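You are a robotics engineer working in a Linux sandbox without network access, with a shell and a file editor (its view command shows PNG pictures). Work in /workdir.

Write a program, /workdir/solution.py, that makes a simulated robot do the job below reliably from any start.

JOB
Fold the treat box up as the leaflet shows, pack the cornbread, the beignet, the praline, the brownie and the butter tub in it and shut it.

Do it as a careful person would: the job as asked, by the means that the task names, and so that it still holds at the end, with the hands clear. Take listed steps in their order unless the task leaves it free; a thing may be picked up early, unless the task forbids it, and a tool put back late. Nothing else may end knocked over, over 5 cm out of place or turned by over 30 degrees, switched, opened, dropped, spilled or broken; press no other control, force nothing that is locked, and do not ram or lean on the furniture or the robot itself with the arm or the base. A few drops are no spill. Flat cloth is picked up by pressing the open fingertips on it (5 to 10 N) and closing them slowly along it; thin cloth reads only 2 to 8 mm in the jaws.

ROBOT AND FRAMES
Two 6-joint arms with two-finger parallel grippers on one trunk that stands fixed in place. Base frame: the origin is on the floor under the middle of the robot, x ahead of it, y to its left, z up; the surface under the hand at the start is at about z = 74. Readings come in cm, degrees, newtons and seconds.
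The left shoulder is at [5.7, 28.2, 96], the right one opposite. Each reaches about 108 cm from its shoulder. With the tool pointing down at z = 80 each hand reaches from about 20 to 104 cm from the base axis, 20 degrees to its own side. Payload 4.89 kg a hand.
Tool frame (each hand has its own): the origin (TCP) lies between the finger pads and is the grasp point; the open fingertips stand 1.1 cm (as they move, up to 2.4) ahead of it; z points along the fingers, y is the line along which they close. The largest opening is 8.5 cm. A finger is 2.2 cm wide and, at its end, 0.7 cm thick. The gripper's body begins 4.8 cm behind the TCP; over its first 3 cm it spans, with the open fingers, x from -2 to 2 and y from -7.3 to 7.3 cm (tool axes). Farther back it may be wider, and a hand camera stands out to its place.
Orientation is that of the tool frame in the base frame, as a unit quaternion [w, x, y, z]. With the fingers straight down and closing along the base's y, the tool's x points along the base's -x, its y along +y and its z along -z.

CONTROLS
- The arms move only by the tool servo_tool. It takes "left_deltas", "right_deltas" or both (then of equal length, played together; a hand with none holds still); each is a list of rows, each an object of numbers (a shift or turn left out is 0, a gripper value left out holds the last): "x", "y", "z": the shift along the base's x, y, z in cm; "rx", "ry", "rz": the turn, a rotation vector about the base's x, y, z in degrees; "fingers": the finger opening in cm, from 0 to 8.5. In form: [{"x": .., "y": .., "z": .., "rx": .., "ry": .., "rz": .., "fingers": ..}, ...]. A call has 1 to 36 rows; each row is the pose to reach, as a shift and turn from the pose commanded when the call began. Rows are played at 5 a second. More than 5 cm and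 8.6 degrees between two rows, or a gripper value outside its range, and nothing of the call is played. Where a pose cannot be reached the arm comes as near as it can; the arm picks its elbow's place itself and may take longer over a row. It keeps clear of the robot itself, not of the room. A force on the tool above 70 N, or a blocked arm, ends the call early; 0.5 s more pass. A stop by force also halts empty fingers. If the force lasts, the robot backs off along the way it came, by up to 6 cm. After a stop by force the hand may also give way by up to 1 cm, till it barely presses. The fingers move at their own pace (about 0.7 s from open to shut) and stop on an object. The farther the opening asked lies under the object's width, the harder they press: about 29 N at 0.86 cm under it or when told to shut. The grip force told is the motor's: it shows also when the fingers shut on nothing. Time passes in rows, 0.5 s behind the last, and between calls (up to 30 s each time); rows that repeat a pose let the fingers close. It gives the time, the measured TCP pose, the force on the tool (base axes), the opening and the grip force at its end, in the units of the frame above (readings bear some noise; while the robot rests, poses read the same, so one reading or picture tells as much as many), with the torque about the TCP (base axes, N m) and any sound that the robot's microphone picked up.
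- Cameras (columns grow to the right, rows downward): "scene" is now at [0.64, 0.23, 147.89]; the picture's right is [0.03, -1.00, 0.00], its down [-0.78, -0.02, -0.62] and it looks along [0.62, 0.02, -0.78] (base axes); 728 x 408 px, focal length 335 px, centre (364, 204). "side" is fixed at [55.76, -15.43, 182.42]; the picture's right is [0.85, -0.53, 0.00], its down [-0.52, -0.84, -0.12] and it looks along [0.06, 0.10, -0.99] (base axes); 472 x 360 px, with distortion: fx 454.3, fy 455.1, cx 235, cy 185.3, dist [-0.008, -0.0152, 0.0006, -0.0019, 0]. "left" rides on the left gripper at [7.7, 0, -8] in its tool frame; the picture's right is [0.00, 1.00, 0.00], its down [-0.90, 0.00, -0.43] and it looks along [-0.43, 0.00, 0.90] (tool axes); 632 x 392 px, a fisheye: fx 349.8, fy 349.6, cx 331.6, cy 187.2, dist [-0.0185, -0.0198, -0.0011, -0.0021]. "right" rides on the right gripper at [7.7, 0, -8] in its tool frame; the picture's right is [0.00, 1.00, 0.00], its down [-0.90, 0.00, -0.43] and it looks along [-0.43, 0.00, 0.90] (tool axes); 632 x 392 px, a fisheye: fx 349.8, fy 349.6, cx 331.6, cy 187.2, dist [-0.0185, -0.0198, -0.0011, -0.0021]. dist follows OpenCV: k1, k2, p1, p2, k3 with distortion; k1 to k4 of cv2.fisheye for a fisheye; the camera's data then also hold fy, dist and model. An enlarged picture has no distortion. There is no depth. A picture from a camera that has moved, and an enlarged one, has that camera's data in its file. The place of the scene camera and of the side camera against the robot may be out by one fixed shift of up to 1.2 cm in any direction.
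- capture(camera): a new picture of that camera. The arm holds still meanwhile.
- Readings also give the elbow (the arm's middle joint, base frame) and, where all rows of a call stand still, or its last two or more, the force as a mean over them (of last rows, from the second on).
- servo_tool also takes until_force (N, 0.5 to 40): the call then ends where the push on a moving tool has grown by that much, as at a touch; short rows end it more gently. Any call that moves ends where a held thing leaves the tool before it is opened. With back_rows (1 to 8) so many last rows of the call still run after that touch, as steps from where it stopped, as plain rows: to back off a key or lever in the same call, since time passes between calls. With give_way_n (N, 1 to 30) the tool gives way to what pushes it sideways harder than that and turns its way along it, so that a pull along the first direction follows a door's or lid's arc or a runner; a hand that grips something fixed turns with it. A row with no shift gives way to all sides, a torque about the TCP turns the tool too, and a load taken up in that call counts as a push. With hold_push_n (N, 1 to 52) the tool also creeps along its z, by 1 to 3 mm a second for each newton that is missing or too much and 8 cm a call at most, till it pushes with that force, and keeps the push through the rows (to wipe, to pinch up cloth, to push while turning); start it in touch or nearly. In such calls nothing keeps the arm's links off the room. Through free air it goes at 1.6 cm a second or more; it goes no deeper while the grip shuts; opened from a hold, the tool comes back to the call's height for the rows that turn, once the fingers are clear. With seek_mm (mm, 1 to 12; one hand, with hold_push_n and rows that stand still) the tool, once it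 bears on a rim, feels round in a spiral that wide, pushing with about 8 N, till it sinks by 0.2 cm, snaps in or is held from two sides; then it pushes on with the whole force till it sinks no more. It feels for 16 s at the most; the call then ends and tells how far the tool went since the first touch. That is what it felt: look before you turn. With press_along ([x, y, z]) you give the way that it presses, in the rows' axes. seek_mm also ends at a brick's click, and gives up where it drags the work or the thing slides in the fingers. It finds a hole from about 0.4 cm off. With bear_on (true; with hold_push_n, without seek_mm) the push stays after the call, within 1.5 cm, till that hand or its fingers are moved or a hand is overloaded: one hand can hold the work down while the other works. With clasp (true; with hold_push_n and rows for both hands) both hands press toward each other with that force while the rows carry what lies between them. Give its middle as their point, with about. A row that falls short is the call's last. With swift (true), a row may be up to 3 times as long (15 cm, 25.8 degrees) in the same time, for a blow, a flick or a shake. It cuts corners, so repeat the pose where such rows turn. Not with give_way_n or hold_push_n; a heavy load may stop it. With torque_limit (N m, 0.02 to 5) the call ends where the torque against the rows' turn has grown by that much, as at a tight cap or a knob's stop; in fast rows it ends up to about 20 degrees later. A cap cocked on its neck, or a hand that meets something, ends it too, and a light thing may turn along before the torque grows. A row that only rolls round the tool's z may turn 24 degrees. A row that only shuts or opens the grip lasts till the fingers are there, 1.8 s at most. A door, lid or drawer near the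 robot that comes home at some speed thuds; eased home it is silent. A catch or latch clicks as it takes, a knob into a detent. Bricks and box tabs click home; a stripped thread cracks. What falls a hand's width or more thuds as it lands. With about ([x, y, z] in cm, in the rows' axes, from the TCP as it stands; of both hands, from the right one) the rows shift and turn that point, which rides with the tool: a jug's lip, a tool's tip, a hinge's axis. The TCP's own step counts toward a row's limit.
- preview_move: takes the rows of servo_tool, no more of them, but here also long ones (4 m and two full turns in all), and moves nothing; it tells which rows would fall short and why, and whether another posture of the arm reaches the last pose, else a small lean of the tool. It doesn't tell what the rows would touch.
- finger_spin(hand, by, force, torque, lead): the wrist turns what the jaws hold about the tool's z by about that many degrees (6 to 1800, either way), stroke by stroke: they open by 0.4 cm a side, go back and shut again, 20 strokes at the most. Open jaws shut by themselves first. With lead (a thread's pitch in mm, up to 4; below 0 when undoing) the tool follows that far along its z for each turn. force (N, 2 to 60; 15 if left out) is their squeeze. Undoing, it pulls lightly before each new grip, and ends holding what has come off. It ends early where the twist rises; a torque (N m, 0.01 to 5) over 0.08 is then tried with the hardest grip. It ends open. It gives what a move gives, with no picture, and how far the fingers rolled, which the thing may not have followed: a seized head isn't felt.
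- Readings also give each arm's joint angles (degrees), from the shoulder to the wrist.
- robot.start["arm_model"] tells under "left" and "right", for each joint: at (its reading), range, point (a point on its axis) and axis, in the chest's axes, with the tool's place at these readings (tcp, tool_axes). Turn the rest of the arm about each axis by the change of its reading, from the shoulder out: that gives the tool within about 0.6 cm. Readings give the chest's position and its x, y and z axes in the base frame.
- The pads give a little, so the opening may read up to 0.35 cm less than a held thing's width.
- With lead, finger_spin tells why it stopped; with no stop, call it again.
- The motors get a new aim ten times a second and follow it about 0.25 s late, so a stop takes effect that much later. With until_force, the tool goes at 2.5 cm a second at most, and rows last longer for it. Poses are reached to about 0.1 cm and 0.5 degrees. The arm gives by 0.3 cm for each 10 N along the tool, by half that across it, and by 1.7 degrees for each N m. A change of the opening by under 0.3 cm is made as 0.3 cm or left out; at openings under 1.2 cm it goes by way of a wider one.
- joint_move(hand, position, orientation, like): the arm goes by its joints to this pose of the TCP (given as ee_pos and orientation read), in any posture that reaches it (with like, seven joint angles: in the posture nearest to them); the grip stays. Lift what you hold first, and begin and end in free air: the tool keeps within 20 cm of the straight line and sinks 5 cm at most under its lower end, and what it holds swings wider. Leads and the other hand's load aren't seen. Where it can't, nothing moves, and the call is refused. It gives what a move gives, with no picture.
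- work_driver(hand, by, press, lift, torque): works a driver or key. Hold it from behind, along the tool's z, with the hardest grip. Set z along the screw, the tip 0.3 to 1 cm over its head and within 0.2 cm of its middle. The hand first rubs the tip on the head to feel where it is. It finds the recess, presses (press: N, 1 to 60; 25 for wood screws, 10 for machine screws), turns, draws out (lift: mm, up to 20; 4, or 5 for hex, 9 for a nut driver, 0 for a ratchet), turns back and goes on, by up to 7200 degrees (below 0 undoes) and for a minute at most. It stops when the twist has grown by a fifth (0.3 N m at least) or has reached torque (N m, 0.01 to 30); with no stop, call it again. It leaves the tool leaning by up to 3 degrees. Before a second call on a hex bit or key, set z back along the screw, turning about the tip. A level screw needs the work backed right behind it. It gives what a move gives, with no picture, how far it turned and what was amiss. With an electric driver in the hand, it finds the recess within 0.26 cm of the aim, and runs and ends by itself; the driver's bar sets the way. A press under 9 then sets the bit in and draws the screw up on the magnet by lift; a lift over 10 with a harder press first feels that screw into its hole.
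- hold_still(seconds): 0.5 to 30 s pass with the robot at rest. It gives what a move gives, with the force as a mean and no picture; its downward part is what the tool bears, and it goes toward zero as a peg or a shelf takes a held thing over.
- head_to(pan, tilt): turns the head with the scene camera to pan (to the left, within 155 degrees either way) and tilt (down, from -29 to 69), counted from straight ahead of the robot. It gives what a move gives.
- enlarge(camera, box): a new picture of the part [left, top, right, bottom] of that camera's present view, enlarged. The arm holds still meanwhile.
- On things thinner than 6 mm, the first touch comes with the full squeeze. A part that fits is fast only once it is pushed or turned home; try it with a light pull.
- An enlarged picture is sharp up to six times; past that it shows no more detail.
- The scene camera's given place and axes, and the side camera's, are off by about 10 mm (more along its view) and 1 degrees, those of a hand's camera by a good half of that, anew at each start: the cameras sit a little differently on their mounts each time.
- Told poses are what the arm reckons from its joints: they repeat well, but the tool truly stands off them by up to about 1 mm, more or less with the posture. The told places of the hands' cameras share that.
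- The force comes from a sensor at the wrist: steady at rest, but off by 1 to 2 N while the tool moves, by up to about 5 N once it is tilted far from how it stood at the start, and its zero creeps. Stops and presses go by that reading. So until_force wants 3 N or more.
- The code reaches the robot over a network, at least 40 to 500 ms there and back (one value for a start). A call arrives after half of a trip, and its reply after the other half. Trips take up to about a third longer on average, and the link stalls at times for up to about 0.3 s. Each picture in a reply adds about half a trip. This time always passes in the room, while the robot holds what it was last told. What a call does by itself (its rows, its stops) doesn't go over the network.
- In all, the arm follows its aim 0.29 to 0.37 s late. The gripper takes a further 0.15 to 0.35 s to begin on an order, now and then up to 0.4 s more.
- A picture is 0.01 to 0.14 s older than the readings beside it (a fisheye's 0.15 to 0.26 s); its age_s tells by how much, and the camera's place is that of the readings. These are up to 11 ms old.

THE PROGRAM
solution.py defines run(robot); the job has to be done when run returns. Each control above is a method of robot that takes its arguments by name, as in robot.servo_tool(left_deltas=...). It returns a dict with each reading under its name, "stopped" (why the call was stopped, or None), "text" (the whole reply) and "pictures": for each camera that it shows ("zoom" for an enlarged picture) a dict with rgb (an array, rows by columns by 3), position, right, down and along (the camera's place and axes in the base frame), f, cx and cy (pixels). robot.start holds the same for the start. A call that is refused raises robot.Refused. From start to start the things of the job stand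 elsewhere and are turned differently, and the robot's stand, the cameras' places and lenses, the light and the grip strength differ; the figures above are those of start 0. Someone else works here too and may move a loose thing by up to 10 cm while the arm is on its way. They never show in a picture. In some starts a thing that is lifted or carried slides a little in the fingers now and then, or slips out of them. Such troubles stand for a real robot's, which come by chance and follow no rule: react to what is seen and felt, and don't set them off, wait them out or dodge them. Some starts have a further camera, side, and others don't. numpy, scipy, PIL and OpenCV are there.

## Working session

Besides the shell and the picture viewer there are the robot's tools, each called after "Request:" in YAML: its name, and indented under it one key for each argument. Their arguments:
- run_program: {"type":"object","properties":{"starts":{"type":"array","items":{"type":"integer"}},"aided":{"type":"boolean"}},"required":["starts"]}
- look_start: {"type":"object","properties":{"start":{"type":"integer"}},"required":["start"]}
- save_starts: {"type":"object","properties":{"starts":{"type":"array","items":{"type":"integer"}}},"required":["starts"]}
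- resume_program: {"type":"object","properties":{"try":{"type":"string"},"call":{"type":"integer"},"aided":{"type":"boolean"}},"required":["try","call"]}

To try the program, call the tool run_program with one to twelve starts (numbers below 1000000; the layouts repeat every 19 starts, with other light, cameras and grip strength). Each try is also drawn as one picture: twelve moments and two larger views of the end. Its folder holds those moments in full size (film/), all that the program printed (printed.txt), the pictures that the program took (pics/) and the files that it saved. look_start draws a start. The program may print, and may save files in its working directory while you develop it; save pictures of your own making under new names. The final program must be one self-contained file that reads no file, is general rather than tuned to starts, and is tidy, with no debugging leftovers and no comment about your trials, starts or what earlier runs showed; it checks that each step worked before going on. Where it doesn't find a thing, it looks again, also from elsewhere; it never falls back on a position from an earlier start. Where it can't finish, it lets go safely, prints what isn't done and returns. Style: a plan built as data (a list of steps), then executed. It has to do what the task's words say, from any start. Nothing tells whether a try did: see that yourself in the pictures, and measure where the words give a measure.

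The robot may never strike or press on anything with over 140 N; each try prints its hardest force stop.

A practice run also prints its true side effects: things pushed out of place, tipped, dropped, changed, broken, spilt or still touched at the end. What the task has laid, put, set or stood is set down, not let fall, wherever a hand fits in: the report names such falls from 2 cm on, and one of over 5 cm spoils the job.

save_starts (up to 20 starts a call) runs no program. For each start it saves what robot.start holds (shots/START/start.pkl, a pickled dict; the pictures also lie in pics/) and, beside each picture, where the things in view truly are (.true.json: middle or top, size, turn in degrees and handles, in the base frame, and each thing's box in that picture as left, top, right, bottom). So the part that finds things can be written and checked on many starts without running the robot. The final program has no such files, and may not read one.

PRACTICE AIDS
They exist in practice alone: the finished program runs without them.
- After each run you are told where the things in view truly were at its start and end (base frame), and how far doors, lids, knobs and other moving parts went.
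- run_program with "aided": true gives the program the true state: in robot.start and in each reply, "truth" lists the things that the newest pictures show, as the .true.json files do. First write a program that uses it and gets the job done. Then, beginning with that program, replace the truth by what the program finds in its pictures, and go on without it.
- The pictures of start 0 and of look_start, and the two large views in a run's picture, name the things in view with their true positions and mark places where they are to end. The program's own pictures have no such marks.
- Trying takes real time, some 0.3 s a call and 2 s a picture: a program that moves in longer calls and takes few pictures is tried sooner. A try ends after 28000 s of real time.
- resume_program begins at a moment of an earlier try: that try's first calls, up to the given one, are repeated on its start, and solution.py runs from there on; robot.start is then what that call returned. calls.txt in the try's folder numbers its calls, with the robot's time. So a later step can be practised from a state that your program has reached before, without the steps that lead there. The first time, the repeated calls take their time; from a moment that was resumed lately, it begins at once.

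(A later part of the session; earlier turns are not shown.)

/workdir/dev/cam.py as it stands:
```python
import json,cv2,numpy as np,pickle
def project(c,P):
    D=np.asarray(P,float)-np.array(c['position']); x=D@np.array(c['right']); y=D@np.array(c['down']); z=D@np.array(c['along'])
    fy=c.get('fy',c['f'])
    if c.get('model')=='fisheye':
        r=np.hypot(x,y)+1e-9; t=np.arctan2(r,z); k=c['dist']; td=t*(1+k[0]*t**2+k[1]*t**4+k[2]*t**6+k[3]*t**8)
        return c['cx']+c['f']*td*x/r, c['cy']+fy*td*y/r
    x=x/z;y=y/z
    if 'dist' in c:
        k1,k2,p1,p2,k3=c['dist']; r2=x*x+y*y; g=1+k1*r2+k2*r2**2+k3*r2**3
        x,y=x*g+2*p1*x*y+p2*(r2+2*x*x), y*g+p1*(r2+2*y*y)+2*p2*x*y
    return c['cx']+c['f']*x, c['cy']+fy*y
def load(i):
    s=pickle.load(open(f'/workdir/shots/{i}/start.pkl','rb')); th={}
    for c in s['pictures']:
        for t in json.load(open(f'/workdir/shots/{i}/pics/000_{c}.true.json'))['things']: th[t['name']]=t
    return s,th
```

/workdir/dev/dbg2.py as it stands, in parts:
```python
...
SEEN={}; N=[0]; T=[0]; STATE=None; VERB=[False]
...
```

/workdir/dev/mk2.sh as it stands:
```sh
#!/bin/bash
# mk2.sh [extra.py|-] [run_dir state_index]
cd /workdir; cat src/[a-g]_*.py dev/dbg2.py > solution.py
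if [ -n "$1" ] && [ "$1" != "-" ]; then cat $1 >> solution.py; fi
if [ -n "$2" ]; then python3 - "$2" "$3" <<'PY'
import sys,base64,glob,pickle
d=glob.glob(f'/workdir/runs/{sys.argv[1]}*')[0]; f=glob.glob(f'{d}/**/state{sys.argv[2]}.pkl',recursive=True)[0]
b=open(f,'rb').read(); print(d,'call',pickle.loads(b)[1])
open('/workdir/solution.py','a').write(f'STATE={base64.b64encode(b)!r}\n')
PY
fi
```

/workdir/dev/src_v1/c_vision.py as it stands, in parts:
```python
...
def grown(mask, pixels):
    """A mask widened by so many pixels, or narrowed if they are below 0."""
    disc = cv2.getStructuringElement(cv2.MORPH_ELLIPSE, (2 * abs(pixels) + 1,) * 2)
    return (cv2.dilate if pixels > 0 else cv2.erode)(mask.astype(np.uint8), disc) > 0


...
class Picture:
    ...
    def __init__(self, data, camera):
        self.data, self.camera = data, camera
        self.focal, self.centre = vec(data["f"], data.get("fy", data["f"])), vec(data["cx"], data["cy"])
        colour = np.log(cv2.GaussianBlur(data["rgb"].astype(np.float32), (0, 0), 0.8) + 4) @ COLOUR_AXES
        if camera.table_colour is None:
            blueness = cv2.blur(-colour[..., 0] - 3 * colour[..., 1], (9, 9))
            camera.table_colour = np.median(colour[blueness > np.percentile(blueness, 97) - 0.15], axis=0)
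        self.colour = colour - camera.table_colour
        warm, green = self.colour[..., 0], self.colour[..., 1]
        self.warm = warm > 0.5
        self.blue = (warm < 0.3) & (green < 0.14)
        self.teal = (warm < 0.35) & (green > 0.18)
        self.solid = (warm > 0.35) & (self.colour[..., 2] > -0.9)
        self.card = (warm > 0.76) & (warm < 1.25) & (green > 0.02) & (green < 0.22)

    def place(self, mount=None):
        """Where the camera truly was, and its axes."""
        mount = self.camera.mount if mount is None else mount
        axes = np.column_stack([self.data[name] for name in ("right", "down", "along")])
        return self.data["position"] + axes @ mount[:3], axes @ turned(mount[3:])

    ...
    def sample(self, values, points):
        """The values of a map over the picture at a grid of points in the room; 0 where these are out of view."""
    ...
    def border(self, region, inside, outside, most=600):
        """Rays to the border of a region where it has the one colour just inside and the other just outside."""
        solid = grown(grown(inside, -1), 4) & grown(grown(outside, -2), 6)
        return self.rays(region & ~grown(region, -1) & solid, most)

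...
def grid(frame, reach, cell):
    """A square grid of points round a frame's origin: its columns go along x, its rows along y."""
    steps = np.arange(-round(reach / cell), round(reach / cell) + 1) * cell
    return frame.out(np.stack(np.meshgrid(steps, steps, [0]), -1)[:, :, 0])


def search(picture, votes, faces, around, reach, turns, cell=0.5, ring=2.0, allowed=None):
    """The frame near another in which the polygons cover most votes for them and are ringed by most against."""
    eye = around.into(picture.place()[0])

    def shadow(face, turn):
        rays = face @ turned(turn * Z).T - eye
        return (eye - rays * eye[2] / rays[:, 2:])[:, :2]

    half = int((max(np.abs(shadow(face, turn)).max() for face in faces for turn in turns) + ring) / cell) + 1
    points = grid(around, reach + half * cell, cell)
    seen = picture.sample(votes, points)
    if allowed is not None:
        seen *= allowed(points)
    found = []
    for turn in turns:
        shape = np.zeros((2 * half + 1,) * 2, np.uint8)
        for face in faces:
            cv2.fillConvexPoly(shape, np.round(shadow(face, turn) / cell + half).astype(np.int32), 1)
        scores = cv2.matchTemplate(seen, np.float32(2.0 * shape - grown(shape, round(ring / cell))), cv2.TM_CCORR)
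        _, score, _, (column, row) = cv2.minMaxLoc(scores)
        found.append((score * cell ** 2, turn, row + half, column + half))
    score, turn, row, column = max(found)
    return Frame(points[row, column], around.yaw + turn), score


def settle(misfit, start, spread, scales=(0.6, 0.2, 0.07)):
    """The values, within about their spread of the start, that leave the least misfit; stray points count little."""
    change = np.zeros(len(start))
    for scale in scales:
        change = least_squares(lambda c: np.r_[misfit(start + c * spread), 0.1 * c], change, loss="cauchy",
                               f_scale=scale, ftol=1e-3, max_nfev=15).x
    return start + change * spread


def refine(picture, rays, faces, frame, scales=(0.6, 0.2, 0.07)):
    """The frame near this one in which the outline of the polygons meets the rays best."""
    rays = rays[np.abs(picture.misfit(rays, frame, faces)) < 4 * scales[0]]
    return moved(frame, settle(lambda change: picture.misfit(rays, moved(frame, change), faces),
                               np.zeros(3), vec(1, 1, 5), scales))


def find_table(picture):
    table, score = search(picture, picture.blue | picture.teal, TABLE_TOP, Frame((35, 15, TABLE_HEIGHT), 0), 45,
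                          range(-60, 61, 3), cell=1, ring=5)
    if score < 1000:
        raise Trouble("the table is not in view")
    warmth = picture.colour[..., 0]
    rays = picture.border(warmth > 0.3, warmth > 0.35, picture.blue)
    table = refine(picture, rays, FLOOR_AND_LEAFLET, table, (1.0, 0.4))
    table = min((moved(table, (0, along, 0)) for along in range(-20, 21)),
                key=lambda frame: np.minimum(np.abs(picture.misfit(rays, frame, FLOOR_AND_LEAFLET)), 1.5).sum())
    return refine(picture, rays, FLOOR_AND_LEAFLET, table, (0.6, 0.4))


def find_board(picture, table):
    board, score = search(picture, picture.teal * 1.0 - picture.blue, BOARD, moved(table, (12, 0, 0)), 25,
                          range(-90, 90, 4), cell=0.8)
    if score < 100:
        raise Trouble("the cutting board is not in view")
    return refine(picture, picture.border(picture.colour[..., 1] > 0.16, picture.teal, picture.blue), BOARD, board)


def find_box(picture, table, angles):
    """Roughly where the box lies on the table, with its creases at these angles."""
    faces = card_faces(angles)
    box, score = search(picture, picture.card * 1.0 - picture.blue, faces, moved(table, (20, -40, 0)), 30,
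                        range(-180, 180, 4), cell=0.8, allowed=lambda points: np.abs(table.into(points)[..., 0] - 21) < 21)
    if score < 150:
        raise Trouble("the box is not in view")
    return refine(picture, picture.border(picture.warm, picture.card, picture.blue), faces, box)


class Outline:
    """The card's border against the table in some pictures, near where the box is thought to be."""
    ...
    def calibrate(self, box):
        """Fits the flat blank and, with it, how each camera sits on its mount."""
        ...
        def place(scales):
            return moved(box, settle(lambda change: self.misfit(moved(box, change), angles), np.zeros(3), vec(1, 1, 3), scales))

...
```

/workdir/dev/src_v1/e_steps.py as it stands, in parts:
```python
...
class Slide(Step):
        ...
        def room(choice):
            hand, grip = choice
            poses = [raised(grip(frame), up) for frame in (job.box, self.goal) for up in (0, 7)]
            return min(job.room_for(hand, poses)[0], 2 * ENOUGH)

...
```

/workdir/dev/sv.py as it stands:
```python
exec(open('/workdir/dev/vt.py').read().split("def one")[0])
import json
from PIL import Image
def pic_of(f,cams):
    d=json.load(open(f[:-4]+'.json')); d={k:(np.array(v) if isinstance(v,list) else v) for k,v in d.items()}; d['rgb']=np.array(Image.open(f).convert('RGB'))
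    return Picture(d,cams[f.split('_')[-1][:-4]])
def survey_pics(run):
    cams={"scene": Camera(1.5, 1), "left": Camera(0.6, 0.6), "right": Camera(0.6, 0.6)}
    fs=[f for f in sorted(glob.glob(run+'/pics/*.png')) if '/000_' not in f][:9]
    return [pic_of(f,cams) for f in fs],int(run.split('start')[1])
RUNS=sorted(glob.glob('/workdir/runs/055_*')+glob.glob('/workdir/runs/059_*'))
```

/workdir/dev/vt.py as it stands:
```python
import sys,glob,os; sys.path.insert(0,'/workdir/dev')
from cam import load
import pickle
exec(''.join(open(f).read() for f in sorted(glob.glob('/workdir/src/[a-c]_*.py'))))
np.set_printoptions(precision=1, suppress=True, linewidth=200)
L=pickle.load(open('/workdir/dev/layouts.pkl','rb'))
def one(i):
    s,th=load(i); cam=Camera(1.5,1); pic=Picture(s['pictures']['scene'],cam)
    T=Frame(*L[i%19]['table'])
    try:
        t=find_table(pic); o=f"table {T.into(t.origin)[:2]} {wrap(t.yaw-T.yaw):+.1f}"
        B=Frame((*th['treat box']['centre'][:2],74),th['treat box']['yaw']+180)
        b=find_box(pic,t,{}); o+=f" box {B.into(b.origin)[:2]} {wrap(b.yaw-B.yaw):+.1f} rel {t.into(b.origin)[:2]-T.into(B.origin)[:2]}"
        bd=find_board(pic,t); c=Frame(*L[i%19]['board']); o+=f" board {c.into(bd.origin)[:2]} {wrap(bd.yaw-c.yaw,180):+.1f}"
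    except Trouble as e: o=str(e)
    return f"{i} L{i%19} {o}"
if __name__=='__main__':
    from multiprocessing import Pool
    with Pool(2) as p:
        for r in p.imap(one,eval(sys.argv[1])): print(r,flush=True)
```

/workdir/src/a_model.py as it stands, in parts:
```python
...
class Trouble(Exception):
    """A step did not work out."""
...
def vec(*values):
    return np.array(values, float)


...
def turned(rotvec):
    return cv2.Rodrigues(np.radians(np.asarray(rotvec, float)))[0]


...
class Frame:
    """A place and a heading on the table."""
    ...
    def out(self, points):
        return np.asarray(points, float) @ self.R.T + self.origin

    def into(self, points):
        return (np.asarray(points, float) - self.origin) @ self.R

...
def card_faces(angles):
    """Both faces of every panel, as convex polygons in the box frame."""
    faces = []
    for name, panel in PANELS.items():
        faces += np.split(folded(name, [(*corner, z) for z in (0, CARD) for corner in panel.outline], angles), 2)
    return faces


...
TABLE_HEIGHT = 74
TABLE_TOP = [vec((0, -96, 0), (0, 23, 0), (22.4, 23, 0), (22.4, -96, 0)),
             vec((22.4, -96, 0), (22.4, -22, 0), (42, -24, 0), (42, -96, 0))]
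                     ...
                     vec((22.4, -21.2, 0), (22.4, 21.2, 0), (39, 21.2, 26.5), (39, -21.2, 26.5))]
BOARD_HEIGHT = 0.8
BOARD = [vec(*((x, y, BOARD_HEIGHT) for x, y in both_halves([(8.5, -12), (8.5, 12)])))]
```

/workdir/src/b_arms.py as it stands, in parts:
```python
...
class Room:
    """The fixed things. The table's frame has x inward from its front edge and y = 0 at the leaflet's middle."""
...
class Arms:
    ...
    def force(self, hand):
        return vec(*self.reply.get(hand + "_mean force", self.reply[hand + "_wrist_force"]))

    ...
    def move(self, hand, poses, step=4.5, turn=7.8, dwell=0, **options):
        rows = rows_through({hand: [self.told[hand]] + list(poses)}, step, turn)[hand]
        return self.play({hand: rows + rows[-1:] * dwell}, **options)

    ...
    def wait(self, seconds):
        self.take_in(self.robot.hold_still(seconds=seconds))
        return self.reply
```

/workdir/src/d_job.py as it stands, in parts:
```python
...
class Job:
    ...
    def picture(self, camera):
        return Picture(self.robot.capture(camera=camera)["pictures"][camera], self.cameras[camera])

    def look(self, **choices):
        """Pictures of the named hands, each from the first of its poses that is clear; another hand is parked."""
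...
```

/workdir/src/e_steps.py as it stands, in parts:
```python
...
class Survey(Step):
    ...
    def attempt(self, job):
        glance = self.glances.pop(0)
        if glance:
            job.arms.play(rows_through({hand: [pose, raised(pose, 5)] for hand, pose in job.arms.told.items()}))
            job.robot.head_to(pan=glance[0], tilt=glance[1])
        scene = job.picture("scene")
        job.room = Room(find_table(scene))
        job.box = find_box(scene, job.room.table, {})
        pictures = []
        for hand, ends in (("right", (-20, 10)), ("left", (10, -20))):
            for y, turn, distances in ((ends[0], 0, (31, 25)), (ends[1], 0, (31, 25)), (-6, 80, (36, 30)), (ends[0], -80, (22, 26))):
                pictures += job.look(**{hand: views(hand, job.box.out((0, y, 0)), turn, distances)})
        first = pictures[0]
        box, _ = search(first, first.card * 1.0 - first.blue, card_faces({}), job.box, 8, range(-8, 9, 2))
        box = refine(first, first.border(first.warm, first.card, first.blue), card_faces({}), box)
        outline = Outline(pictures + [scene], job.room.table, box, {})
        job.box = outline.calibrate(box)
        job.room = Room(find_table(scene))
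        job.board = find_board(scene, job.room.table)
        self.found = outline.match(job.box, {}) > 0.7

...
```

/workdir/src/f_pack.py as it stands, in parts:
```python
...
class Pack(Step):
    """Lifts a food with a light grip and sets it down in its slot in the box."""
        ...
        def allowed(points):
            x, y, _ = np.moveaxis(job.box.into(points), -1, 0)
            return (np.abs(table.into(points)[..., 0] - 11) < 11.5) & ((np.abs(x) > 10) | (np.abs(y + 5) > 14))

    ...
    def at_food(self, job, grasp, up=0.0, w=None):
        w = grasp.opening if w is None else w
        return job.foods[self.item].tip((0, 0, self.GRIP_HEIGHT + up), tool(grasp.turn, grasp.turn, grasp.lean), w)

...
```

View /tmp/m.png

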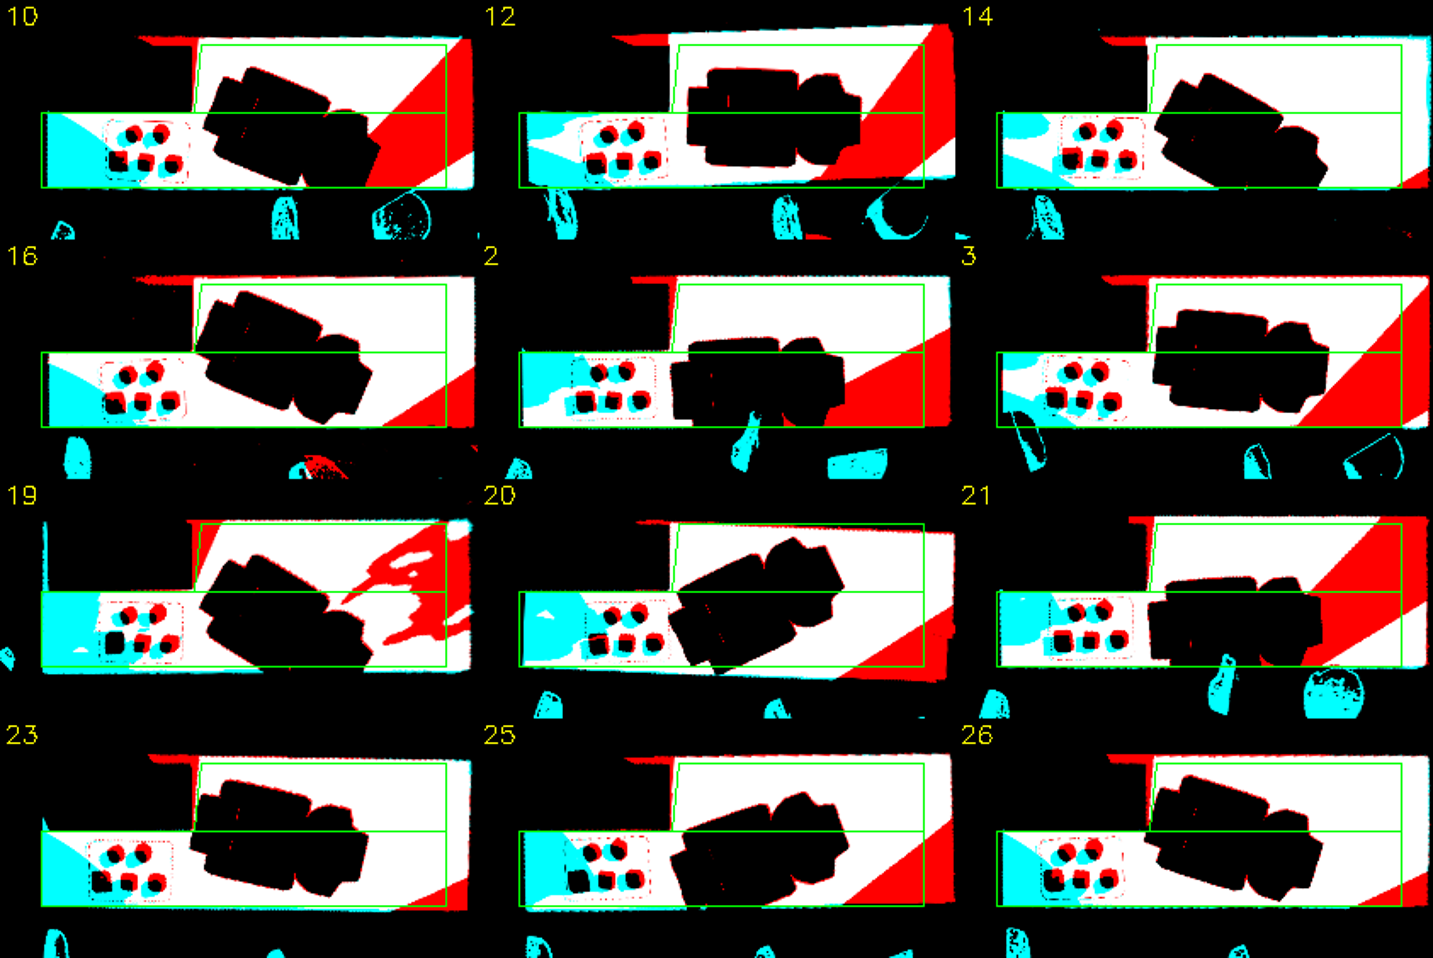

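```bash
cd /workdir && python3 - <<'EOF'
import re
p='src/c_vision.py'; s=open(p).read()
s=s.replace("self.blue = (warm < 0.3) & (green < 0.14)","self.blue = (warm < 0.3) & (green < 0.08)")
old=s[s.index("def search("):s.index("def settle(")]
new='''def search(views, faces, around, reach, turns, cell=0.5, ring=2.0, allowed=None):
    """The frame near another in which the polygons cover most votes for them and are ringed by most against.

    Each view is a picture and a map of votes over it. With several, the polygons have to lie flat on the table.
    """
    eye = around.into(views[0][0].place()[0])

    def shadow(face, turn):
        rays = face @ turned(turn * Z).T - eye
        return (eye - rays * eye[2] / rays[:, 2:])[:, :2]

    half = int((max(np.abs(shadow(face, turn)).max() for face in faces for turn in turns) + ring) / cell) + 1
    points = grid(around, reach + half * cell, cell)
    seen = np.max([picture.sample(votes, points) for picture, votes in views], axis=0)
    if allowed is not None:
        seen *= allowed(points)
    found = []
    for turn in turns:
        shape = np.zeros((2 * half + 1,) * 2, np.uint8)
        for face in faces:
            cv2.fillConvexPoly(shape, np.round(shadow(face, turn) / cell + half).astype(np.int32), 1)
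        scores = cv2.matchTemplate(seen, np.float32(2.0 * shape - grown(shape, round(ring / cell))), cv2.TM_CCORR)
        _, score, _, (column, row) = cv2.minMaxLoc(scores)
        found.append((score * cell ** 2, turn, row + half, column + half))
    score, turn, row, column = max(found)
    return Frame(points[row, column], around.yaw + turn), score


'''
s=s.replace(old,new)
old=s[s.index("def find_table("):s.index("def find_board(")]
new='''def find_table(pictures, guess=None):
    """The table, by where any of the pictures shows its blue top or the cutting board on it."""
    views = [(picture, picture.blue | picture.teal & (picture.colour[..., 1] > 0.22)) for picture in pictures]
    if guess is None:
        guess, score = search(views, TABLE_TOP, Frame((35, 15, TABLE_HEIGHT), 0), 45, range(-60, 61, 3), cell=1, ring=5)
        if score < 1000:
            raise Trouble("the table is not in view")
    return search(views, TABLE_TOP, guess, 8, np.arange(-4, 4.1, 0.5), ring=4)[0]


'''
s=s.replace(old,new)
s=s.replace("search(picture, picture.teal * 1.0 - picture.blue, BOARD,","search([(picture, picture.teal * 1.0 - picture.blue)], BOARD,")
s=s.replace("search(picture, picture.card * 1.0 - picture.blue, faces,","search([(picture, picture.card * 1.0 - picture.blue)], faces,")
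s=s.replace("search(picture, votes, faces, around,","search([(picture, votes)], faces, around,")
open(p,'w').write(s)
p='src/a_model.py'; s=open(p).read()
old=s[s.index("TABLE_TOP = "):s.index("BOARD_HEIGHT =")]
new='''TABLE_TOP = [vec((0, -104, 0), (0, 21.3, 0), (22.4, 21.3, 0), (22.4, -104, 0)),
             vec((22.4, -104, 0), (22.4, -21.2, 0), (45, -21.2, 0), (45, -104, 0))]
'''
s=s.replace(old,new); open(p,'w').write(s)
p='src/e_steps.py'; s=open(p).read()
s=s.replace("job.room = Room(find_table(scene))\n        job.box","job.room = Room(find_table([scene]))\n        job.box")
s=s.replace("job.room = Room(find_table(scene))\n        job.board","job.room = Room(find_table(pictures + [scene], job.room.table))\n        job.board")
s=s.replace("search(first, first.card * 1.0 - first.blue, card_faces({})","search([(first, first.card * 1.0 - first.blue)], card_faces({})")
open(p,'w').write(s)
import pickle,numpy as np
L=pickle.load(open('dev/layouts.pkl','rb'))
for i in L:
    print(i,L[i]['table'])
EOF
sed -i 's/t=find_table(pic)/t=find_table([pic])/' dev/vt.py; OMP_NUM_THREADS=1 python3 dev/vt.py "range(39)"
cat > /tmp/t.py <<'EOF'
exec(open('/workdir/dev/sv.py').read())
import time
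for run in RUNS:
    pics,i=survey_pics(run); T=Frame(*L[i%19]['table']); B=Frame(*L[i%19]['box']); t0=time.time()
    t=find_table(pics[:1]); t1=time.time(); b=find_box(pics[0],t,{}); first=pics[1]
    box, _ = search([(first, first.card * 1.0 - first.blue)], card_faces({}), b, 8, range(-8, 9, 2))
    box = refine(first, first.border(first.warm, first.card, first.blue), card_faces({}), box)
    o=Outline(pics,t,box,{}); box=o.calibrate(box); t2=time.time(); u=find_table(pics,t); bd=find_board(pics[0],u); c=Frame(*L[i%19]['board'])
    print(i,t.origin,t.yaw,u.origin,u.yaw,'true',T.origin,'box',B.into(box.origin)[:2],'board',c.into(bd.origin)[:2],round(t1-t0,1),round(time.time()-t2,1))
EOF
OMP_NUM_THREADS=1 python3 /tmp/t.py
```

```text
0 (array([36.172583,  7.772583, 74.      ]), 45.0)
1 (array([20.81949354, 20.48321611, 74.        ]), 2.0)
2 (array([19.9, 10.5, 74. ]), 0.0)
3 (array([19.9, 20.5, 74. ]), 0.0)
4 (array([24.60487375, 13.84152299, 74.        ]), 1.0)
5 (array([49.9, 20.5, 74. ]), 0.0)
6 (array([25.60487375, 16.35847701, 74.        ]), -1.0)
7 (array([24.9, 15.5, 74. ]), 0.0)
8 (array([19.9, 25.5, 74. ]), 0.0)
9 (array([30., 24., 74.]), 0.0)
10 (array([19.9, 15.5, 74. ]), 0.0)
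11 (array([19.60487375, 19.44152299, 74.        ]), 1.0)
12 (array([19.81949354, 22.41678389, 74.        ]), -2.0)
13 (array([26.1, 16.4, 74. ]), 0.0)
14 (array([24.9, 25.5, 74. ]), 0.0)
15 (array([19.9, 20.5, 74. ]), 0.0)
16 (array([19.9, 20.5, 74. ]), 0.0)
17 (array([25.00487375, 24.55847701, 74.        ]), -1.0)
18 (array([20.90487375, 21.85847701, 74.        ]), -1.0)
0 L0 table [ 1.2 -1.8] +0.0 box [ 5.3 -2.2] +1.9 rel [ 2.1 -2.8] board [ 1.7 -3. ] +0.2
1 L1 table [0.2 0.5] -0.5 box [ 0.6 -3.2] +0.4 rel [ 2.1 -3. ] board [ 1.2 -0.1] +0.5
2 L2 table [-0.9  2. ] +1.5 box [-0.   1.3] +1.2 rel [-0.3 -1. ] board [-0.8  1.4] +0.2
3 L3 table [0.1 0.5] +0.0 box [ 0.6 -0.4] -0.6 rel [ 0.5 -1. ] board [ 0.2 -0.5] -0.6
4 L4 table [0.5 4.2] +0.0 box [0.9 0.8] +0.1 rel [ 0.6 -3.6] board [0.3 0.7] -0.1
5 L5 table [ 1.1 -1.5] +0.0 box [ 2.5 -1.1] -0.3 rel [1.4 0.3] board [ 2.1 -0.5] -0.0
6 L6 table [-0.1  0.7] -0.5 box [0.3 0.7] -0.6 rel [0.6 0.2] board [0.5 0.6] -1.5
7 L7 table [1.6 1.5] +1.0 box [ 2.2 -2.4] -0.1 rel [-1.  -4.8] board [ 1.2 -0.7] +0.3
8 L8 table [-0.4  0. ] +0.0 box [0.2 0.5] +0.3 rel [0.4 0.5] board [ 0.3 -0.5] +0.1
9 L9 table [-5.5  2. ] +0.0 box [ 0.5 -0.8] -0.1 rel [ 5.8 -2.9] board [-0.1  0.3] +0.5
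10 L10 table [-0.9 -1. ] +0.0 box [ 0.3 -1.4] -0.3 rel [ 0.7 -0.5] board [-0.4 -1.3] -0.4
11 L11 table [-0.1  0.1] -1.0 box [ 0.2 -0.9] +0.8 rel [ 1.2 -0.6] board [-0.  -1.1] +0.5
12 L12 table [ 1.2 -1.4] +1.5 box [ 1.2 -0.4] +0.3 rel [-1.2  0.4] board [ 0.9 -0.8] +0.2
13 L13 table [0.4 0.6] -1.0 box [ 1.  -0.2] -0.4 rel [ 1.2 -0.6] board [1.1 1. ] -0.3
14 L14 table [-0.4  2. ] +0.0 box [-0.6  1. ] -0.7 rel [ 0.4 -0.9] board [-0.4  1.1] +1.0
15 L15 table [0.1 3. ] +0.0 box [1.6 1.4] +1.3 rel [ 0.7 -1. ] board [-0.1  2. ] +1.2
16 L16 table [0.1 0.5] +0.0 box [-0.   0.5] +0.2 rel [ 0.1 -0. ] board [-0.   1.2] +0.3
17 L17 table [-2.  -1.6] +0.5 box [-1.6 -1.2] -0.8 rel [-0.1  0.4] board [-1.6 -0.7] -1.1
18 L18 table [-0.4  2.1] +0.5 box [0.3 0.8] -0.7 rel [ 0.6 -1.7] board [0.5 0.8] -0.9
19 L0 table [-1.2  8.1] +0.0 box [-2.  4.] +0.3 rel [ 1.5 -3.6] board [0.4 3.4] +0.9
20 L1 table [-1.2  2.1] -0.5 box [0.7 0.3] +1.4 rel [ 2.1 -1.3] board [-0.1  1.4] +1.3
21 L2 table [1.1 3. ] -0.5 box [1.1 1.6] -0.2 rel [ 0.3 -1.3] board [0.9 1.5] -0.8
22 L3 table [1.6 9. ] +1.5 box [2.4 0.3] -0.8 rel [-0.5 -9.4] board [1.9 0.4] -0.6
23 L4 table [-0.6  1.7] -1.0 box [-0.2 -0.9] -0.6 rel [ 0.9 -2.1] board [-0.3 -1.2] -0.6
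24 L5 table [ 3.1 -1. ] +2.5 box [ 5.6 -2.1] +1.4 rel [ 0.4 -2.2] board [ 4.2 -1.4] +0.8
25 L6 table [-3.6  2.1] +1.0 box [-1.8  2.2] +0.6 rel [ 0.5 -0.8] board [-2.8  1.7] +0.0
26 L7 table [1.6 3. ] -1.5 box [0.8 1.5] -1.4 rel [ 0.7 -1.2] board [1.5 1.2] -0.4
27 L8 table [1.6 1.5] +0.0 box [ 2.4 -0.1] -1.1 rel [ 0.8 -1. ] board [-1.  -2.1] +0.1
28 L9 table [-5.5  1. ] +1.5 box [ 1.3 -1.2] +0.5 rel [ 5.3 -3.2] board [ 0.1 -0.2] +1.0
29 L10 table [-1.4  2. ] -0.5 box [-1.6  0.7] -0.0 rel [ 0.5 -0.6] board [-1.4  1. ] -0.6
30 L11 table [-0.6  0.6] +0.5 box [ 0.4 -0.1] +1.5 rel [ 0.6 -0.8] board [-0.4 -0.3] +1.2
31 L12 table [-2.3 -1. ] +1.5 box [-2.4 -0.1] +0.4 rel [-1.3  0.4] board [-2.5 -0.1] +0.2
32 L13 table [-1.1 -1.4] +0.0 box [ 0.8 -1.9] +0.6 rel [ 1.6 -0.6] board [ 0.3 -0.9] +0.8
33 L14 table [3.1 0. ] +1.0 box [3.8 1.7] +0.5 rel [ 0.2 -0.6] board [ 3.3 -0.1] +0.3
34 L15 table [-0.9  1. ] +0.0 box [0.  0.9] +0.5 rel [ 0.5 -0.2] board [-0.7  1.1] -0.0
35 L16 table [1.6 3.5] -0.5 box [1.1 2.2] -0.2 rel [ 0.6 -1.6] board [1.1 1.6] -0.1
36 L17 table [3. 2.] +0.5 box [ 2.6 -0.7] -0.7 rel [-0.9 -3. ] board [2.6 0. ] -0.7
37 L18 table [-0.9 -2.4] +1.0 box [ 1.  -0.9] +1.0 rel [0.7 0.7] board [-0.2 -1.6] +0.4
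38 L0 table [-2.6 -1.3] +0.0 box [ 0.3 -1.5] +0.8 rel [ 2.1 -0.1] board [-1.  -0.8] -0.3
10 [19.  14.5 74. ] 0.0 [19.5 15.5 74. ] 0.0 true [19.9 15.5 74. ] box [-0.2 -0.1] board [-0.3 -0.2] 0.2 0.2
12 [21. 21. 74.] -0.5 [19.5 21.  74. ] -0.5 true [19.8 22.4 74. ] box [-0.1 -0.1] board [-0.5  0. ] 0.2 0.2
14 [24.5 27.5 74. ] 0.0 [24.5 25.  74. ] 0.0 true [24.9 25.5 74. ] box [-0.1 -0.1] board [-0.3 -0.3] 0.2 0.2
16 [20. 21. 74.] 0.0 [19.5 20.  74. ] 0.0 true [19.9 20.5 74. ] box [ 0.  -0.1] board [-0.2 -0.3] 0.2 0.2
2 [19.  12.5 74. ] 1.5 [19.6 10.5 74. ] 0.5 true [19.9 10.5 74. ] box [0.1 0.1] board [-0.1 -0.2] 0.2 0.2
3 [20. 21. 74.] 0.0 [19.5 20.5 74. ] 0.0 true [19.9 20.5 74. ] box [ 0.1 -0. ] board [-0.3 -0.5] 0.2 0.2
19 [29.6 12.6 74. ] 45.0 [34.2  7.3 74. ] 45.0 true [36.2  7.8 74. ] box [0.1 0. ] board [-0.2  0. ] 0.2 0.2
20 [19.5 22.5 74. ] 1.5 [20.  21.5 74. ] -1.0 true [20.8 20.5 74. ] box [-0.   0.1] board [-0.1 -0. ] 0.2 0.2
21 [21.  13.5 74. ] -0.5 [19.5 11.  74. ] 0.0 true [19.9 10.5 74. ] box [0.  0.1] board [-0.3 -0.1] 0.2 0.2
23 [24.  15.5 74. ] 0.0 [24.5 15.5 74. ] 0.0 true [24.6 13.8 74. ] box [-0.  -0.2] board [-0.3 -0.5] 0.2 0.2
25 [22.  18.5 74. ] 0.0 [24.5 15.5 74. ] 0.0 true [25.6 16.4 74. ] box [-0.2 -0.1] board [-0.2 -0.3] 0.2 0.2
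26 [26.5 18.5 74. ] -1.5 [24.4 15.6 74. ] 0.0 true [24.9 15.5 74. ] box [ 0. -0.] board [-0.1 -0.3] 0.2 0.2
27 [21.5 27.  74. ] 0.0 [19.5 25.5 74. ] 0.0 true [19.9 25.5 74. ] box [-0.2 -0. ] board [0.3 0.4] 0.2 0.2
28 [24.5 25.  74. ] 1.5 [24.  25.5 74. ] 0.5 true [30. 24. 74.] box [-0.1 -0. ] board [-0.2 -0.2] 0.2 0.2
```

```bash
cd /workdir && python3 - <<'EOF'
p='src/c_vision.py'; s=open(p).read()
old=s[s.index("def find_table("):s.index("def find_board(")]
new='''def table_views(pictures):
    return [(picture, picture.blue | picture.teal) for picture in pictures]


def find_table(picture):
    """Roughly where the table stands, by its blue top and the cutting board on it."""
    table, score = search([(picture, picture.blue | picture.teal & (picture.colour[..., 1] > 0.22))], TABLE_TOP,
                          Frame((35, 15, TABLE_HEIGHT), 0), 45, range(-60, 61, 3), cell=1, ring=5)
    if score < 1000:
        raise Trouble("the table is not in view")
    return table


def fit_table(pictures, table):
    """The table's frame by its long edges and by the leaflet that stands on it, as any of the pictures shows them."""
    return search([(picture, picture.blue | picture.teal) for picture in pictures], TABLE_TOP, table, 12,
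                  np.arange(-5, 5.1, 0.5), ring=4, allowed=lambda points: np.abs(table.into(points)[..., 1] + 41) < 47)[0]


'''
new=new[new.index("def find_table"):]
s=s.replace(old,new); open(p,'w').write(s)
p='src/e_steps.py'; s=open(p).read()
s=s.replace("find_table([scene])","find_table(scene)").replace("find_table(pictures + [scene], job.room.table)","fit_table(pictures + [scene], job.room.table)")
open(p,'w').write(s)
EOF
sed -i 's/find_table(\[pic\])/find_table(pic)/' dev/vt.py; sed -i 's/t=find_table(pics\[:1\])/t=find_table(pics[0])/; s/u=find_table(pics,t)/u=fit_table(pics,t)/' /tmp/t.py; OMP_NUM_THREADS=1 python3 /tmp/t.py; cat runs/059_start27/printed.txt | cut -c1-170 | head -60
```

```text
10 [19. 15. 74.] 0.0 [19.5 27.  74. ] 0.0 true [19.9 15.5 74. ] box [-0.2 -0.1] board [-0.3 -0.2] 0.1 0.2
12 [21. 21. 74.] 0.0 [19.5 33.  74. ] 0.0 true [19.8 22.4 74. ] box [-0.1 -0.1] board [-0.5  0. ] 0.1 0.2
14 [25. 28. 74.] 0.0 [24.5 39.  74. ] 0.0 true [24.9 25.5 74. ] box [-0.1 -0.1] board [-0.3 -0.3] 0.1 0.2
16 [20. 21. 74.] 0.0 [19.5 33.  74. ] 0.0 true [19.9 20.5 74. ] box [ 0.  -0.1] board [-0.2 -0.3] 0.1 0.2
2 [19. 13. 74.] 0.0 [19.5 25.  74. ] 0.0 true [19.9 10.5 74. ] box [0.1 0.1] board [-0.1 -0.2] 0.1 0.2
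3 [20. 21. 74.] 0.0 [19.5 33.  74. ] 0.0 true [19.9 20.5 74. ] box [ 0.1 -0. ] board [-0.3 -0.5] 0.1 0.2
19 [30. 13. 74.] 45.0 [20.8 20.8 74. ] 45.0 true [36.2  7.8 74. ] box [0.1 0. ] board [-0.2 -0. ] 0.1 0.2
20 [20. 23. 74.] 0.0 [20. 35. 74.] -0.5 true [20.8 20.5 74. ] box [-0.   0.1] board [-0.1 -0.1] 0.1 0.2
21 [21. 14. 74.] 0.0 [19.5 15.5 74. ] 0.0 true [19.9 10.5 74. ] box [0.  0.1] board [-0.3 -0.1] 0.1 0.2
23 [24. 16. 74.] 0.0 [24.5 27.  74. ] 0.0 true [24.6 13.8 74. ] box [-0.  -0.2] board [-0.3 -0.5] 0.1 0.2
25 [22. 19. 74.] 0.0 [25. 31. 74.] -0.5 true [25.6 16.4 74. ] box [-0.2 -0.1] board [-0.2 -0.3] 0.1 0.2
26 [26. 18. 74.] 0.0 [24.5 27.  74. ] 0.0 true [24.9 15.5 74. ] box [ 0. -0.] board [-0.1 -0.3] 0.1 0.2
27 [21. 27. 74.] 0.0 [19.5 39.  74. ] 0.0 true [19.9 25.5 74. ] box [-0.2 -0. ] board [0.3 0.4] 0.1 0.2
28 [26. 25. 74.] 0.0 [24.5 37.  74. ] 0.0 true [30. 24. 74.] box [-0.1 -0. ] board [-0.2 -0.3] 0.1 0.2
0 find the table, the cutting board  #0 t0
   survey [-0.2  -0.01]+0.1 m1.00 box [ 16.18 -40.55] 15 board [-0.39  0.22]-0.7
1 slide the blank to where both hand #25 t41
   goal [ 17.   -41.27] 0
   saw [-0.17 -0.06]-0.3 m1.00/826
   off goal [0.22 0.11]+5.1
   saw [-0.14 -0.13]-0.6 m1.00/1004
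2 pack the cornbread #53 t100
   hover [-0.05  0.13]-0.2 left score1.2 turn90 lean0 open6.4
   ! 63 ['stopped in row 5 (left hand): the held thing left the tool; the commanded pose is now the ']
   ! 72 ['stopped in row 5 (left hand): the held thing left the tool; the commanded pose is now the ']
   grip 3.91 reads 4.01 3.8N
   put [0.04 0.06 1.3 ] tilt 0 age 0
3 pack the beignet #89 t161
   hover [-0.16  0.1 ]+1.9 left score1.2 turn180 lean0 open6.5
   grip 4.45 reads 4.56 3.4N
   put [-0.07 -0.18  1.4 ] tilt 0 age 0
4 pack the praline #104 t192
   hover [0.08 0.42]+4.1 right score1.2 turn0 lean0 open6.1
   grip 4.05 reads 4.20 5.4N
   put [ 0.33 -0.    1.1 ] tilt 0 age 0
5 pack the brownie #119 t224
   hover [0.   0.29]-0.5 right score1.2 turn0 lean0 open6.0
   grip 3.73 reads 3.76 2.1N
   put [0.24 0.06 1.2 ] tilt 0 age 0
6 pack the butter tub #142 t266
   hover [-0.05  0.31]+5.6 right score1.2 turn30 lean0 open6.3
   grip 4.25 reads 4.48 5.3N
   put [0.19 0.08 1.3 ] tilt 0 age 0
7 over #157 t295
ALL DONE t303
```

```bash
cd /workdir && python3 - <<'EOF'
p='src/c_vision.py'; s=open(p).read()
old=s[s.index("def fit_table("):s.index("def find_board(")]
new='''def fit_table(pictures, table, box):
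    """The table's frame by its long edges and by the leaflet on it, as any of the pictures shows them round the blank."""
    def allowed(points):
        off_blank = (np.abs(box.into(points)[..., :2] - (0, -6.5)) > (14.5, 25.5)).any(-1)
        return off_blank & (np.abs(table.into(points)[..., 1] + 41) < 47)

    views = [(picture, 1.0 * (picture.blue | picture.teal)) for picture in pictures]
    return search(views, TABLE_TOP, table, 12, np.arange(-5, 5.1, 0.5), ring=4, allowed=allowed, neutral=0.5)[0]


'''
s=s.replace(old,new)
s=s.replace("ring=2.0, allowed=None):","ring=2.0, allowed=None, neutral=0.0):").replace("for picture, votes in views], axis=0)\n","for picture, votes in views], axis=0) - neutral\n")
open(p,'w').write(s)
p='src/e_steps.py'; s=open(p).read()
s=s.replace("fit_table(pictures + [scene], job.room.table)","fit_table(pictures + [scene], job.room.table, job.box)")
open(p,'w').write(s)
EOF
sed -i 's/u=fit_table(pics,t)/u=fit_table(pics,t,box)/' /tmp/t.py; OMP_NUM_THREADS=1 python3 /tmp/t.py; sed -n 56,90p runs/059_start27/calls.txt | cut -c1-200
```

```text
10 [19. 15. 74.] 0.0 [19.5 15.  74. ] 0.0 true [19.9 15.5 74. ] box [-0.2 -0.1] board [-0.3 -0.2] 0.1 0.2
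12 [21. 21. 74.] 0.0 [19.5 21.  74. ] 0.0 true [19.8 22.4 74. ] box [-0.1 -0.1] board [-0.5  0. ] 0.1 0.2
14 [25. 28. 74.] 0.0 [24.5 25.  74. ] 0.0 true [24.9 25.5 74. ] box [-0.1 -0.1] board [-0.3 -0.3] 0.1 0.2
16 [20. 21. 74.] 0.0 [19.5 20.  74. ] 0.0 true [19.9 20.5 74. ] box [ 0.  -0.1] board [-0.2 -0.3] 0.1 0.2
2 [19. 13. 74.] 0.0 [19.5 10.5 74. ] 0.0 true [19.9 10.5 74. ] box [0.1 0.1] board [-0.1 -0.2] 0.1 0.2
3 [20. 21. 74.] 0.0 [19.5 20.5 74. ] 0.0 true [19.9 20.5 74. ] box [ 0.1 -0. ] board [-0.3 -0.5] 0.1 0.2
19 [30. 13. 74.] 45.0 [35.3  6.3 74. ] 45.0 true [36.2  7.8 74. ] box [0.1 0. ] board [-0.2 -0. ] 0.1 0.2
20 [20. 23. 74.] 0.0 [20. 22. 74.] -0.5 true [20.8 20.5 74. ] box [-0.   0.1] board [-0.1 -0.1] 0.1 0.2
21 [21. 14. 74.] 0.0 [19.5 11.  74. ] -0.5 true [19.9 10.5 74. ] box [0.  0.1] board [-0.3 -0.1] 0.1 0.2
23 [24. 16. 74.] 0.0 [24.5 14.  74. ] 0.0 true [24.6 13.8 74. ] box [-0.  -0.2] board [-0.3 -0.5] 0.1 0.2
25 [22. 19. 74.] 0.0 [24.5 15.5 74. ] 0.0 true [25.6 16.4 74. ] box [-0.2 -0.1] board [-0.2 -0.3] 0.1 0.2
26 [26. 18. 74.] 0.0 [24.5 15.5 74. ] 0.0 true [24.9 15.5 74. ] box [ 0. -0.] board [-0.1 -0.3] 0.1 0.2
27 [21. 27. 74.] 0.0 [19.5 25.  74. ] 0.0 true [19.9 25.5 74. ] box [-0.2 -0. ] board [0.3 0.4] 0.1 0.2
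28 [26. 25. 74.] 0.0 [24.5 26.5 74. ] 0.0 true [30. 24. 74.] box [-0.1 -0. ] board [-0.2 -0.3] 0.1 0.2
56 105.1 s capture
57 108.2 s servo_tool
58 110.2 s servo_tool
59 110.4 s capture
60 111.7 s servo_tool
61 114.5 s servo_tool
62 116.2 s servo_tool
63 118.2 s servo_tool
64 119.2 s servo_tool
65 120.4 s hold_still
66 121.6 s hold_still
67 123.4 s servo_tool
68 125.6 s servo_tool
69 126.8 s hold_still
70 128.0 s hold_still
71 129.9 s servo_tool
72 132.2 s servo_tool
73 133.2 s servo_tool
74 134.3 s hold_still
75 135.5 s hold_still
76 137.3 s servo_tool
77 139.6 s servo_tool
78 140.7 s hold_still
79 141.9 s hold_still
80 143.5 s servo_tool
81 145.7 s servo_tool
82 146.9 s hold_still
83 148.1 s hold_still
84 149.9 s servo_tool
85 152.9 s servo_tool
86 154.6 s servo_tool
87 157.6 s servo_tool
88 159.4 s servo_tool
89 161.2 s servo_tool
90 165.2 s servo_tool
```

```bash
cd /workdir && for d in runs/059_*; do echo $d $(grep -E "pack the|grip|left the tool" $d/printed.txt | sed -E 's/^[0-9]+ pack the ([a-z]+).*/| \1/; s/.*left the tool.*/L/; s/ +grip//; s/ reads /→/' | tr '\n' ' '); done; python3 -c "
import json,glob
for i in (0,8,27,19,3):
  for t in json.load(open(f'shots/{i}/pics/000_scene.true.json'))['things']:
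    if t['name'] in('cornbread','brownie'): print(i,t)"
```

```text
runs/059_start19 | cornbread 4.35→4.48 3.0N | beignet 4.23→4.37 3.5N 4.23→4.37 3.7N | praline 4.05→4.14 3.7N | brownie 3.84→3.76 2.6N | butter 4.25→4.45 3.7N
runs/059_start20 | cornbread 4.35→4.49 2.5N | beignet 4.34→4.39 4.1N | praline 4.05→4.37 6.9N | brownie L L 3.73→3.79 1.9N | butter 4.25→4.49 2.9N
runs/059_start21
runs/059_start23 | cornbread 4.35→4.48 3.6N | beignet 4.23→4.37 3.7N | praline 4.05→4.17 3.3N | brownie L 3.51→3.47 3.4N | butter 4.25→4.45 8.7N
runs/059_start25 | cornbread L 4.13→4.23 2.2N | beignet 4.34→4.41 2.3N | praline 4.05→4.20 3.8N | brownie 3.84→3.75 2.5N | butter 4.25→4.44 6.1N
runs/059_start26 | cornbread 4.35→4.49 3.7N | beignet 4.23→4.37 4.0N | praline 4.05→4.20 4.8N | brownie 3.84→3.72 2.2N | butter 4.25→4.44 5.6N
runs/059_start27 | cornbread L L 3.91→4.01 3.8N | beignet 4.45→4.56 3.4N | praline 4.05→4.20 5.4N | brownie 3.73→3.76 2.1N | butter 4.25→4.48 5.3N
runs/059_start28 | cornbread 4.35→4.49 4.2N | beignet L 4.01→4.12 4.5N | praline 4.05→4.32 5.9N | brownie 3.73→3.68 3.3N | butter 4.25→4.44 4.8N
0 {'name': 'cornbread', 'centre': [38.9, 13.5, 75.9], 'size': [4.6, 4.6, 2.3], 'yaw': -42.0, 'tilt': 0, 'foot_top_z': [74.8, 77.1], 'box': [305, 239, 332, 266]}
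0 {'name': 'brownie', 'centre': [44.4, 7.7, 75.8], 'size': [4.2, 4.2, 2.1], 'yaw': -52.0, 'tilt': 0, 'foot_top_z': [74.8, 76.9], 'box': [332, 222, 355, 245]}
8 {'name': 'cornbread', 'centre': [35.5, 17.1, 75.9], 'size': [4.6, 4.6, 2.3], 'yaw': 97.0, 'tilt': 0, 'foot_top_z': [74.8, 77.1], 'box': [320, 171, 341, 192]}
8 {'name': 'brownie', 'centre': [35.1, 25.1, 75.8], 'size': [4.2, 4.2, 2.1], 'yaw': 87.0, 'tilt': 0, 'foot_top_z': [74.8, 76.9], 'box': [288, 167, 311, 188]}
27 {'name': 'cornbread', 'centre': [35.5, 17.1, 75.9], 'size': [4.6, 4.6, 2.3], 'yaw': 97.0, 'tilt': 0, 'foot_top_z': [74.8, 77.1], 'box': [295, 172, 317, 194]}
27 {'name': 'brownie', 'centre': [35.1, 25.1, 75.8], 'size': [4.2, 4.2, 2.1], 'yaw': 87.0, 'tilt': 0, 'foot_top_z': [74.8, 76.9], 'box': [260, 170, 283, 192]}
19 {'name': 'cornbread', 'centre': [38.9, 13.5, 75.9], 'size': [4.6, 4.6, 2.3], 'yaw': -42.0, 'tilt': 0, 'foot_top_z': [74.8, 77.1], 'box': [276, 259, 303, 286]}
19 {'name': 'brownie', 'centre': [44.4, 7.7, 75.8], 'size': [4.2, 4.2, 2.1], 'yaw': -52.0, 'tilt': 0, 'foot_top_z': [74.8, 76.9], 'box': [303, 240, 326, 263]}
3 {'name': 'cornbread', 'centre': [27.9, 25.5, 75.9], 'size': [4.6, 4.6, 2.3], 'yaw': -90.0, 'tilt': 0, 'foot_top_z': [74.8, 77.1], 'box': [215, 241, 240, 266]}
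3 {'name': 'brownie', 'centre': [27.3, 17.5, 75.8], 'size': [4.2, 4.2, 2.1], 'yaw': -100.0, 'tilt': 0, 'foot_top_z': [74.8, 76.9], 'box': [253, 241, 277, 262]}
```

```bash
cd /workdir && cat > dev/x5.py <<'EOF'
exec_x4=True
class Over(Step):
    name="over"
    def attempt(s,job): job.look(left=views("left",job.box.out((0,-1,0)),0,(26,22)))
    def review(s,job): return True
ATTEMPTS=1
def edit_plan(p): return p[:2]+[p[17],p[20]]
def grip(self,job,grasp):
    arms,hand=job.arms,grasp.hand
    def rd():
        F=[arms.reply[hand+"_finger_force"]]; W=[arms.reply[hand+"_grip_width"]]
        for _ in range(5): r=arms.wait(0.5); F.append(r[hand+"_finger_force"]); W.append(r[hand+"_grip_width"])
        t=SEEN[self.item]
        return f"W{np.array(W)} F{np.array(F)} wrist{arms.force(hand)} {job.foods[self.item].into(t['centre'])} {t['size']} {[k for k in t if k not in('name','centre','size','yaw','tilt','foot_top_z','box','n')]}"
    print('open',rd())
    for w in self.food.width+np.array([0,-0.15,-0.25,-0.25,-0.36,-0.47,-0.25]):
        arms.move(hand,[self.at_food(job,grasp,0,w+0.55)],dwell=3); print(f'   pre {w+0.55:.2f}',arms.reply[hand+"_grip_width"],arms.reply[hand+"_finger_force"])
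        arms.move(hand,[self.at_food(job,grasp,0,w)],dwell=4); print(f'{w:.2f}',rd())
    print(arms.reply['text'])
    return w
Pack.grip=grip
EOF
dev/mk2.sh dev/x5.py 059_start27 2
```

```text
/workdir/runs/059_start27 call 53
```

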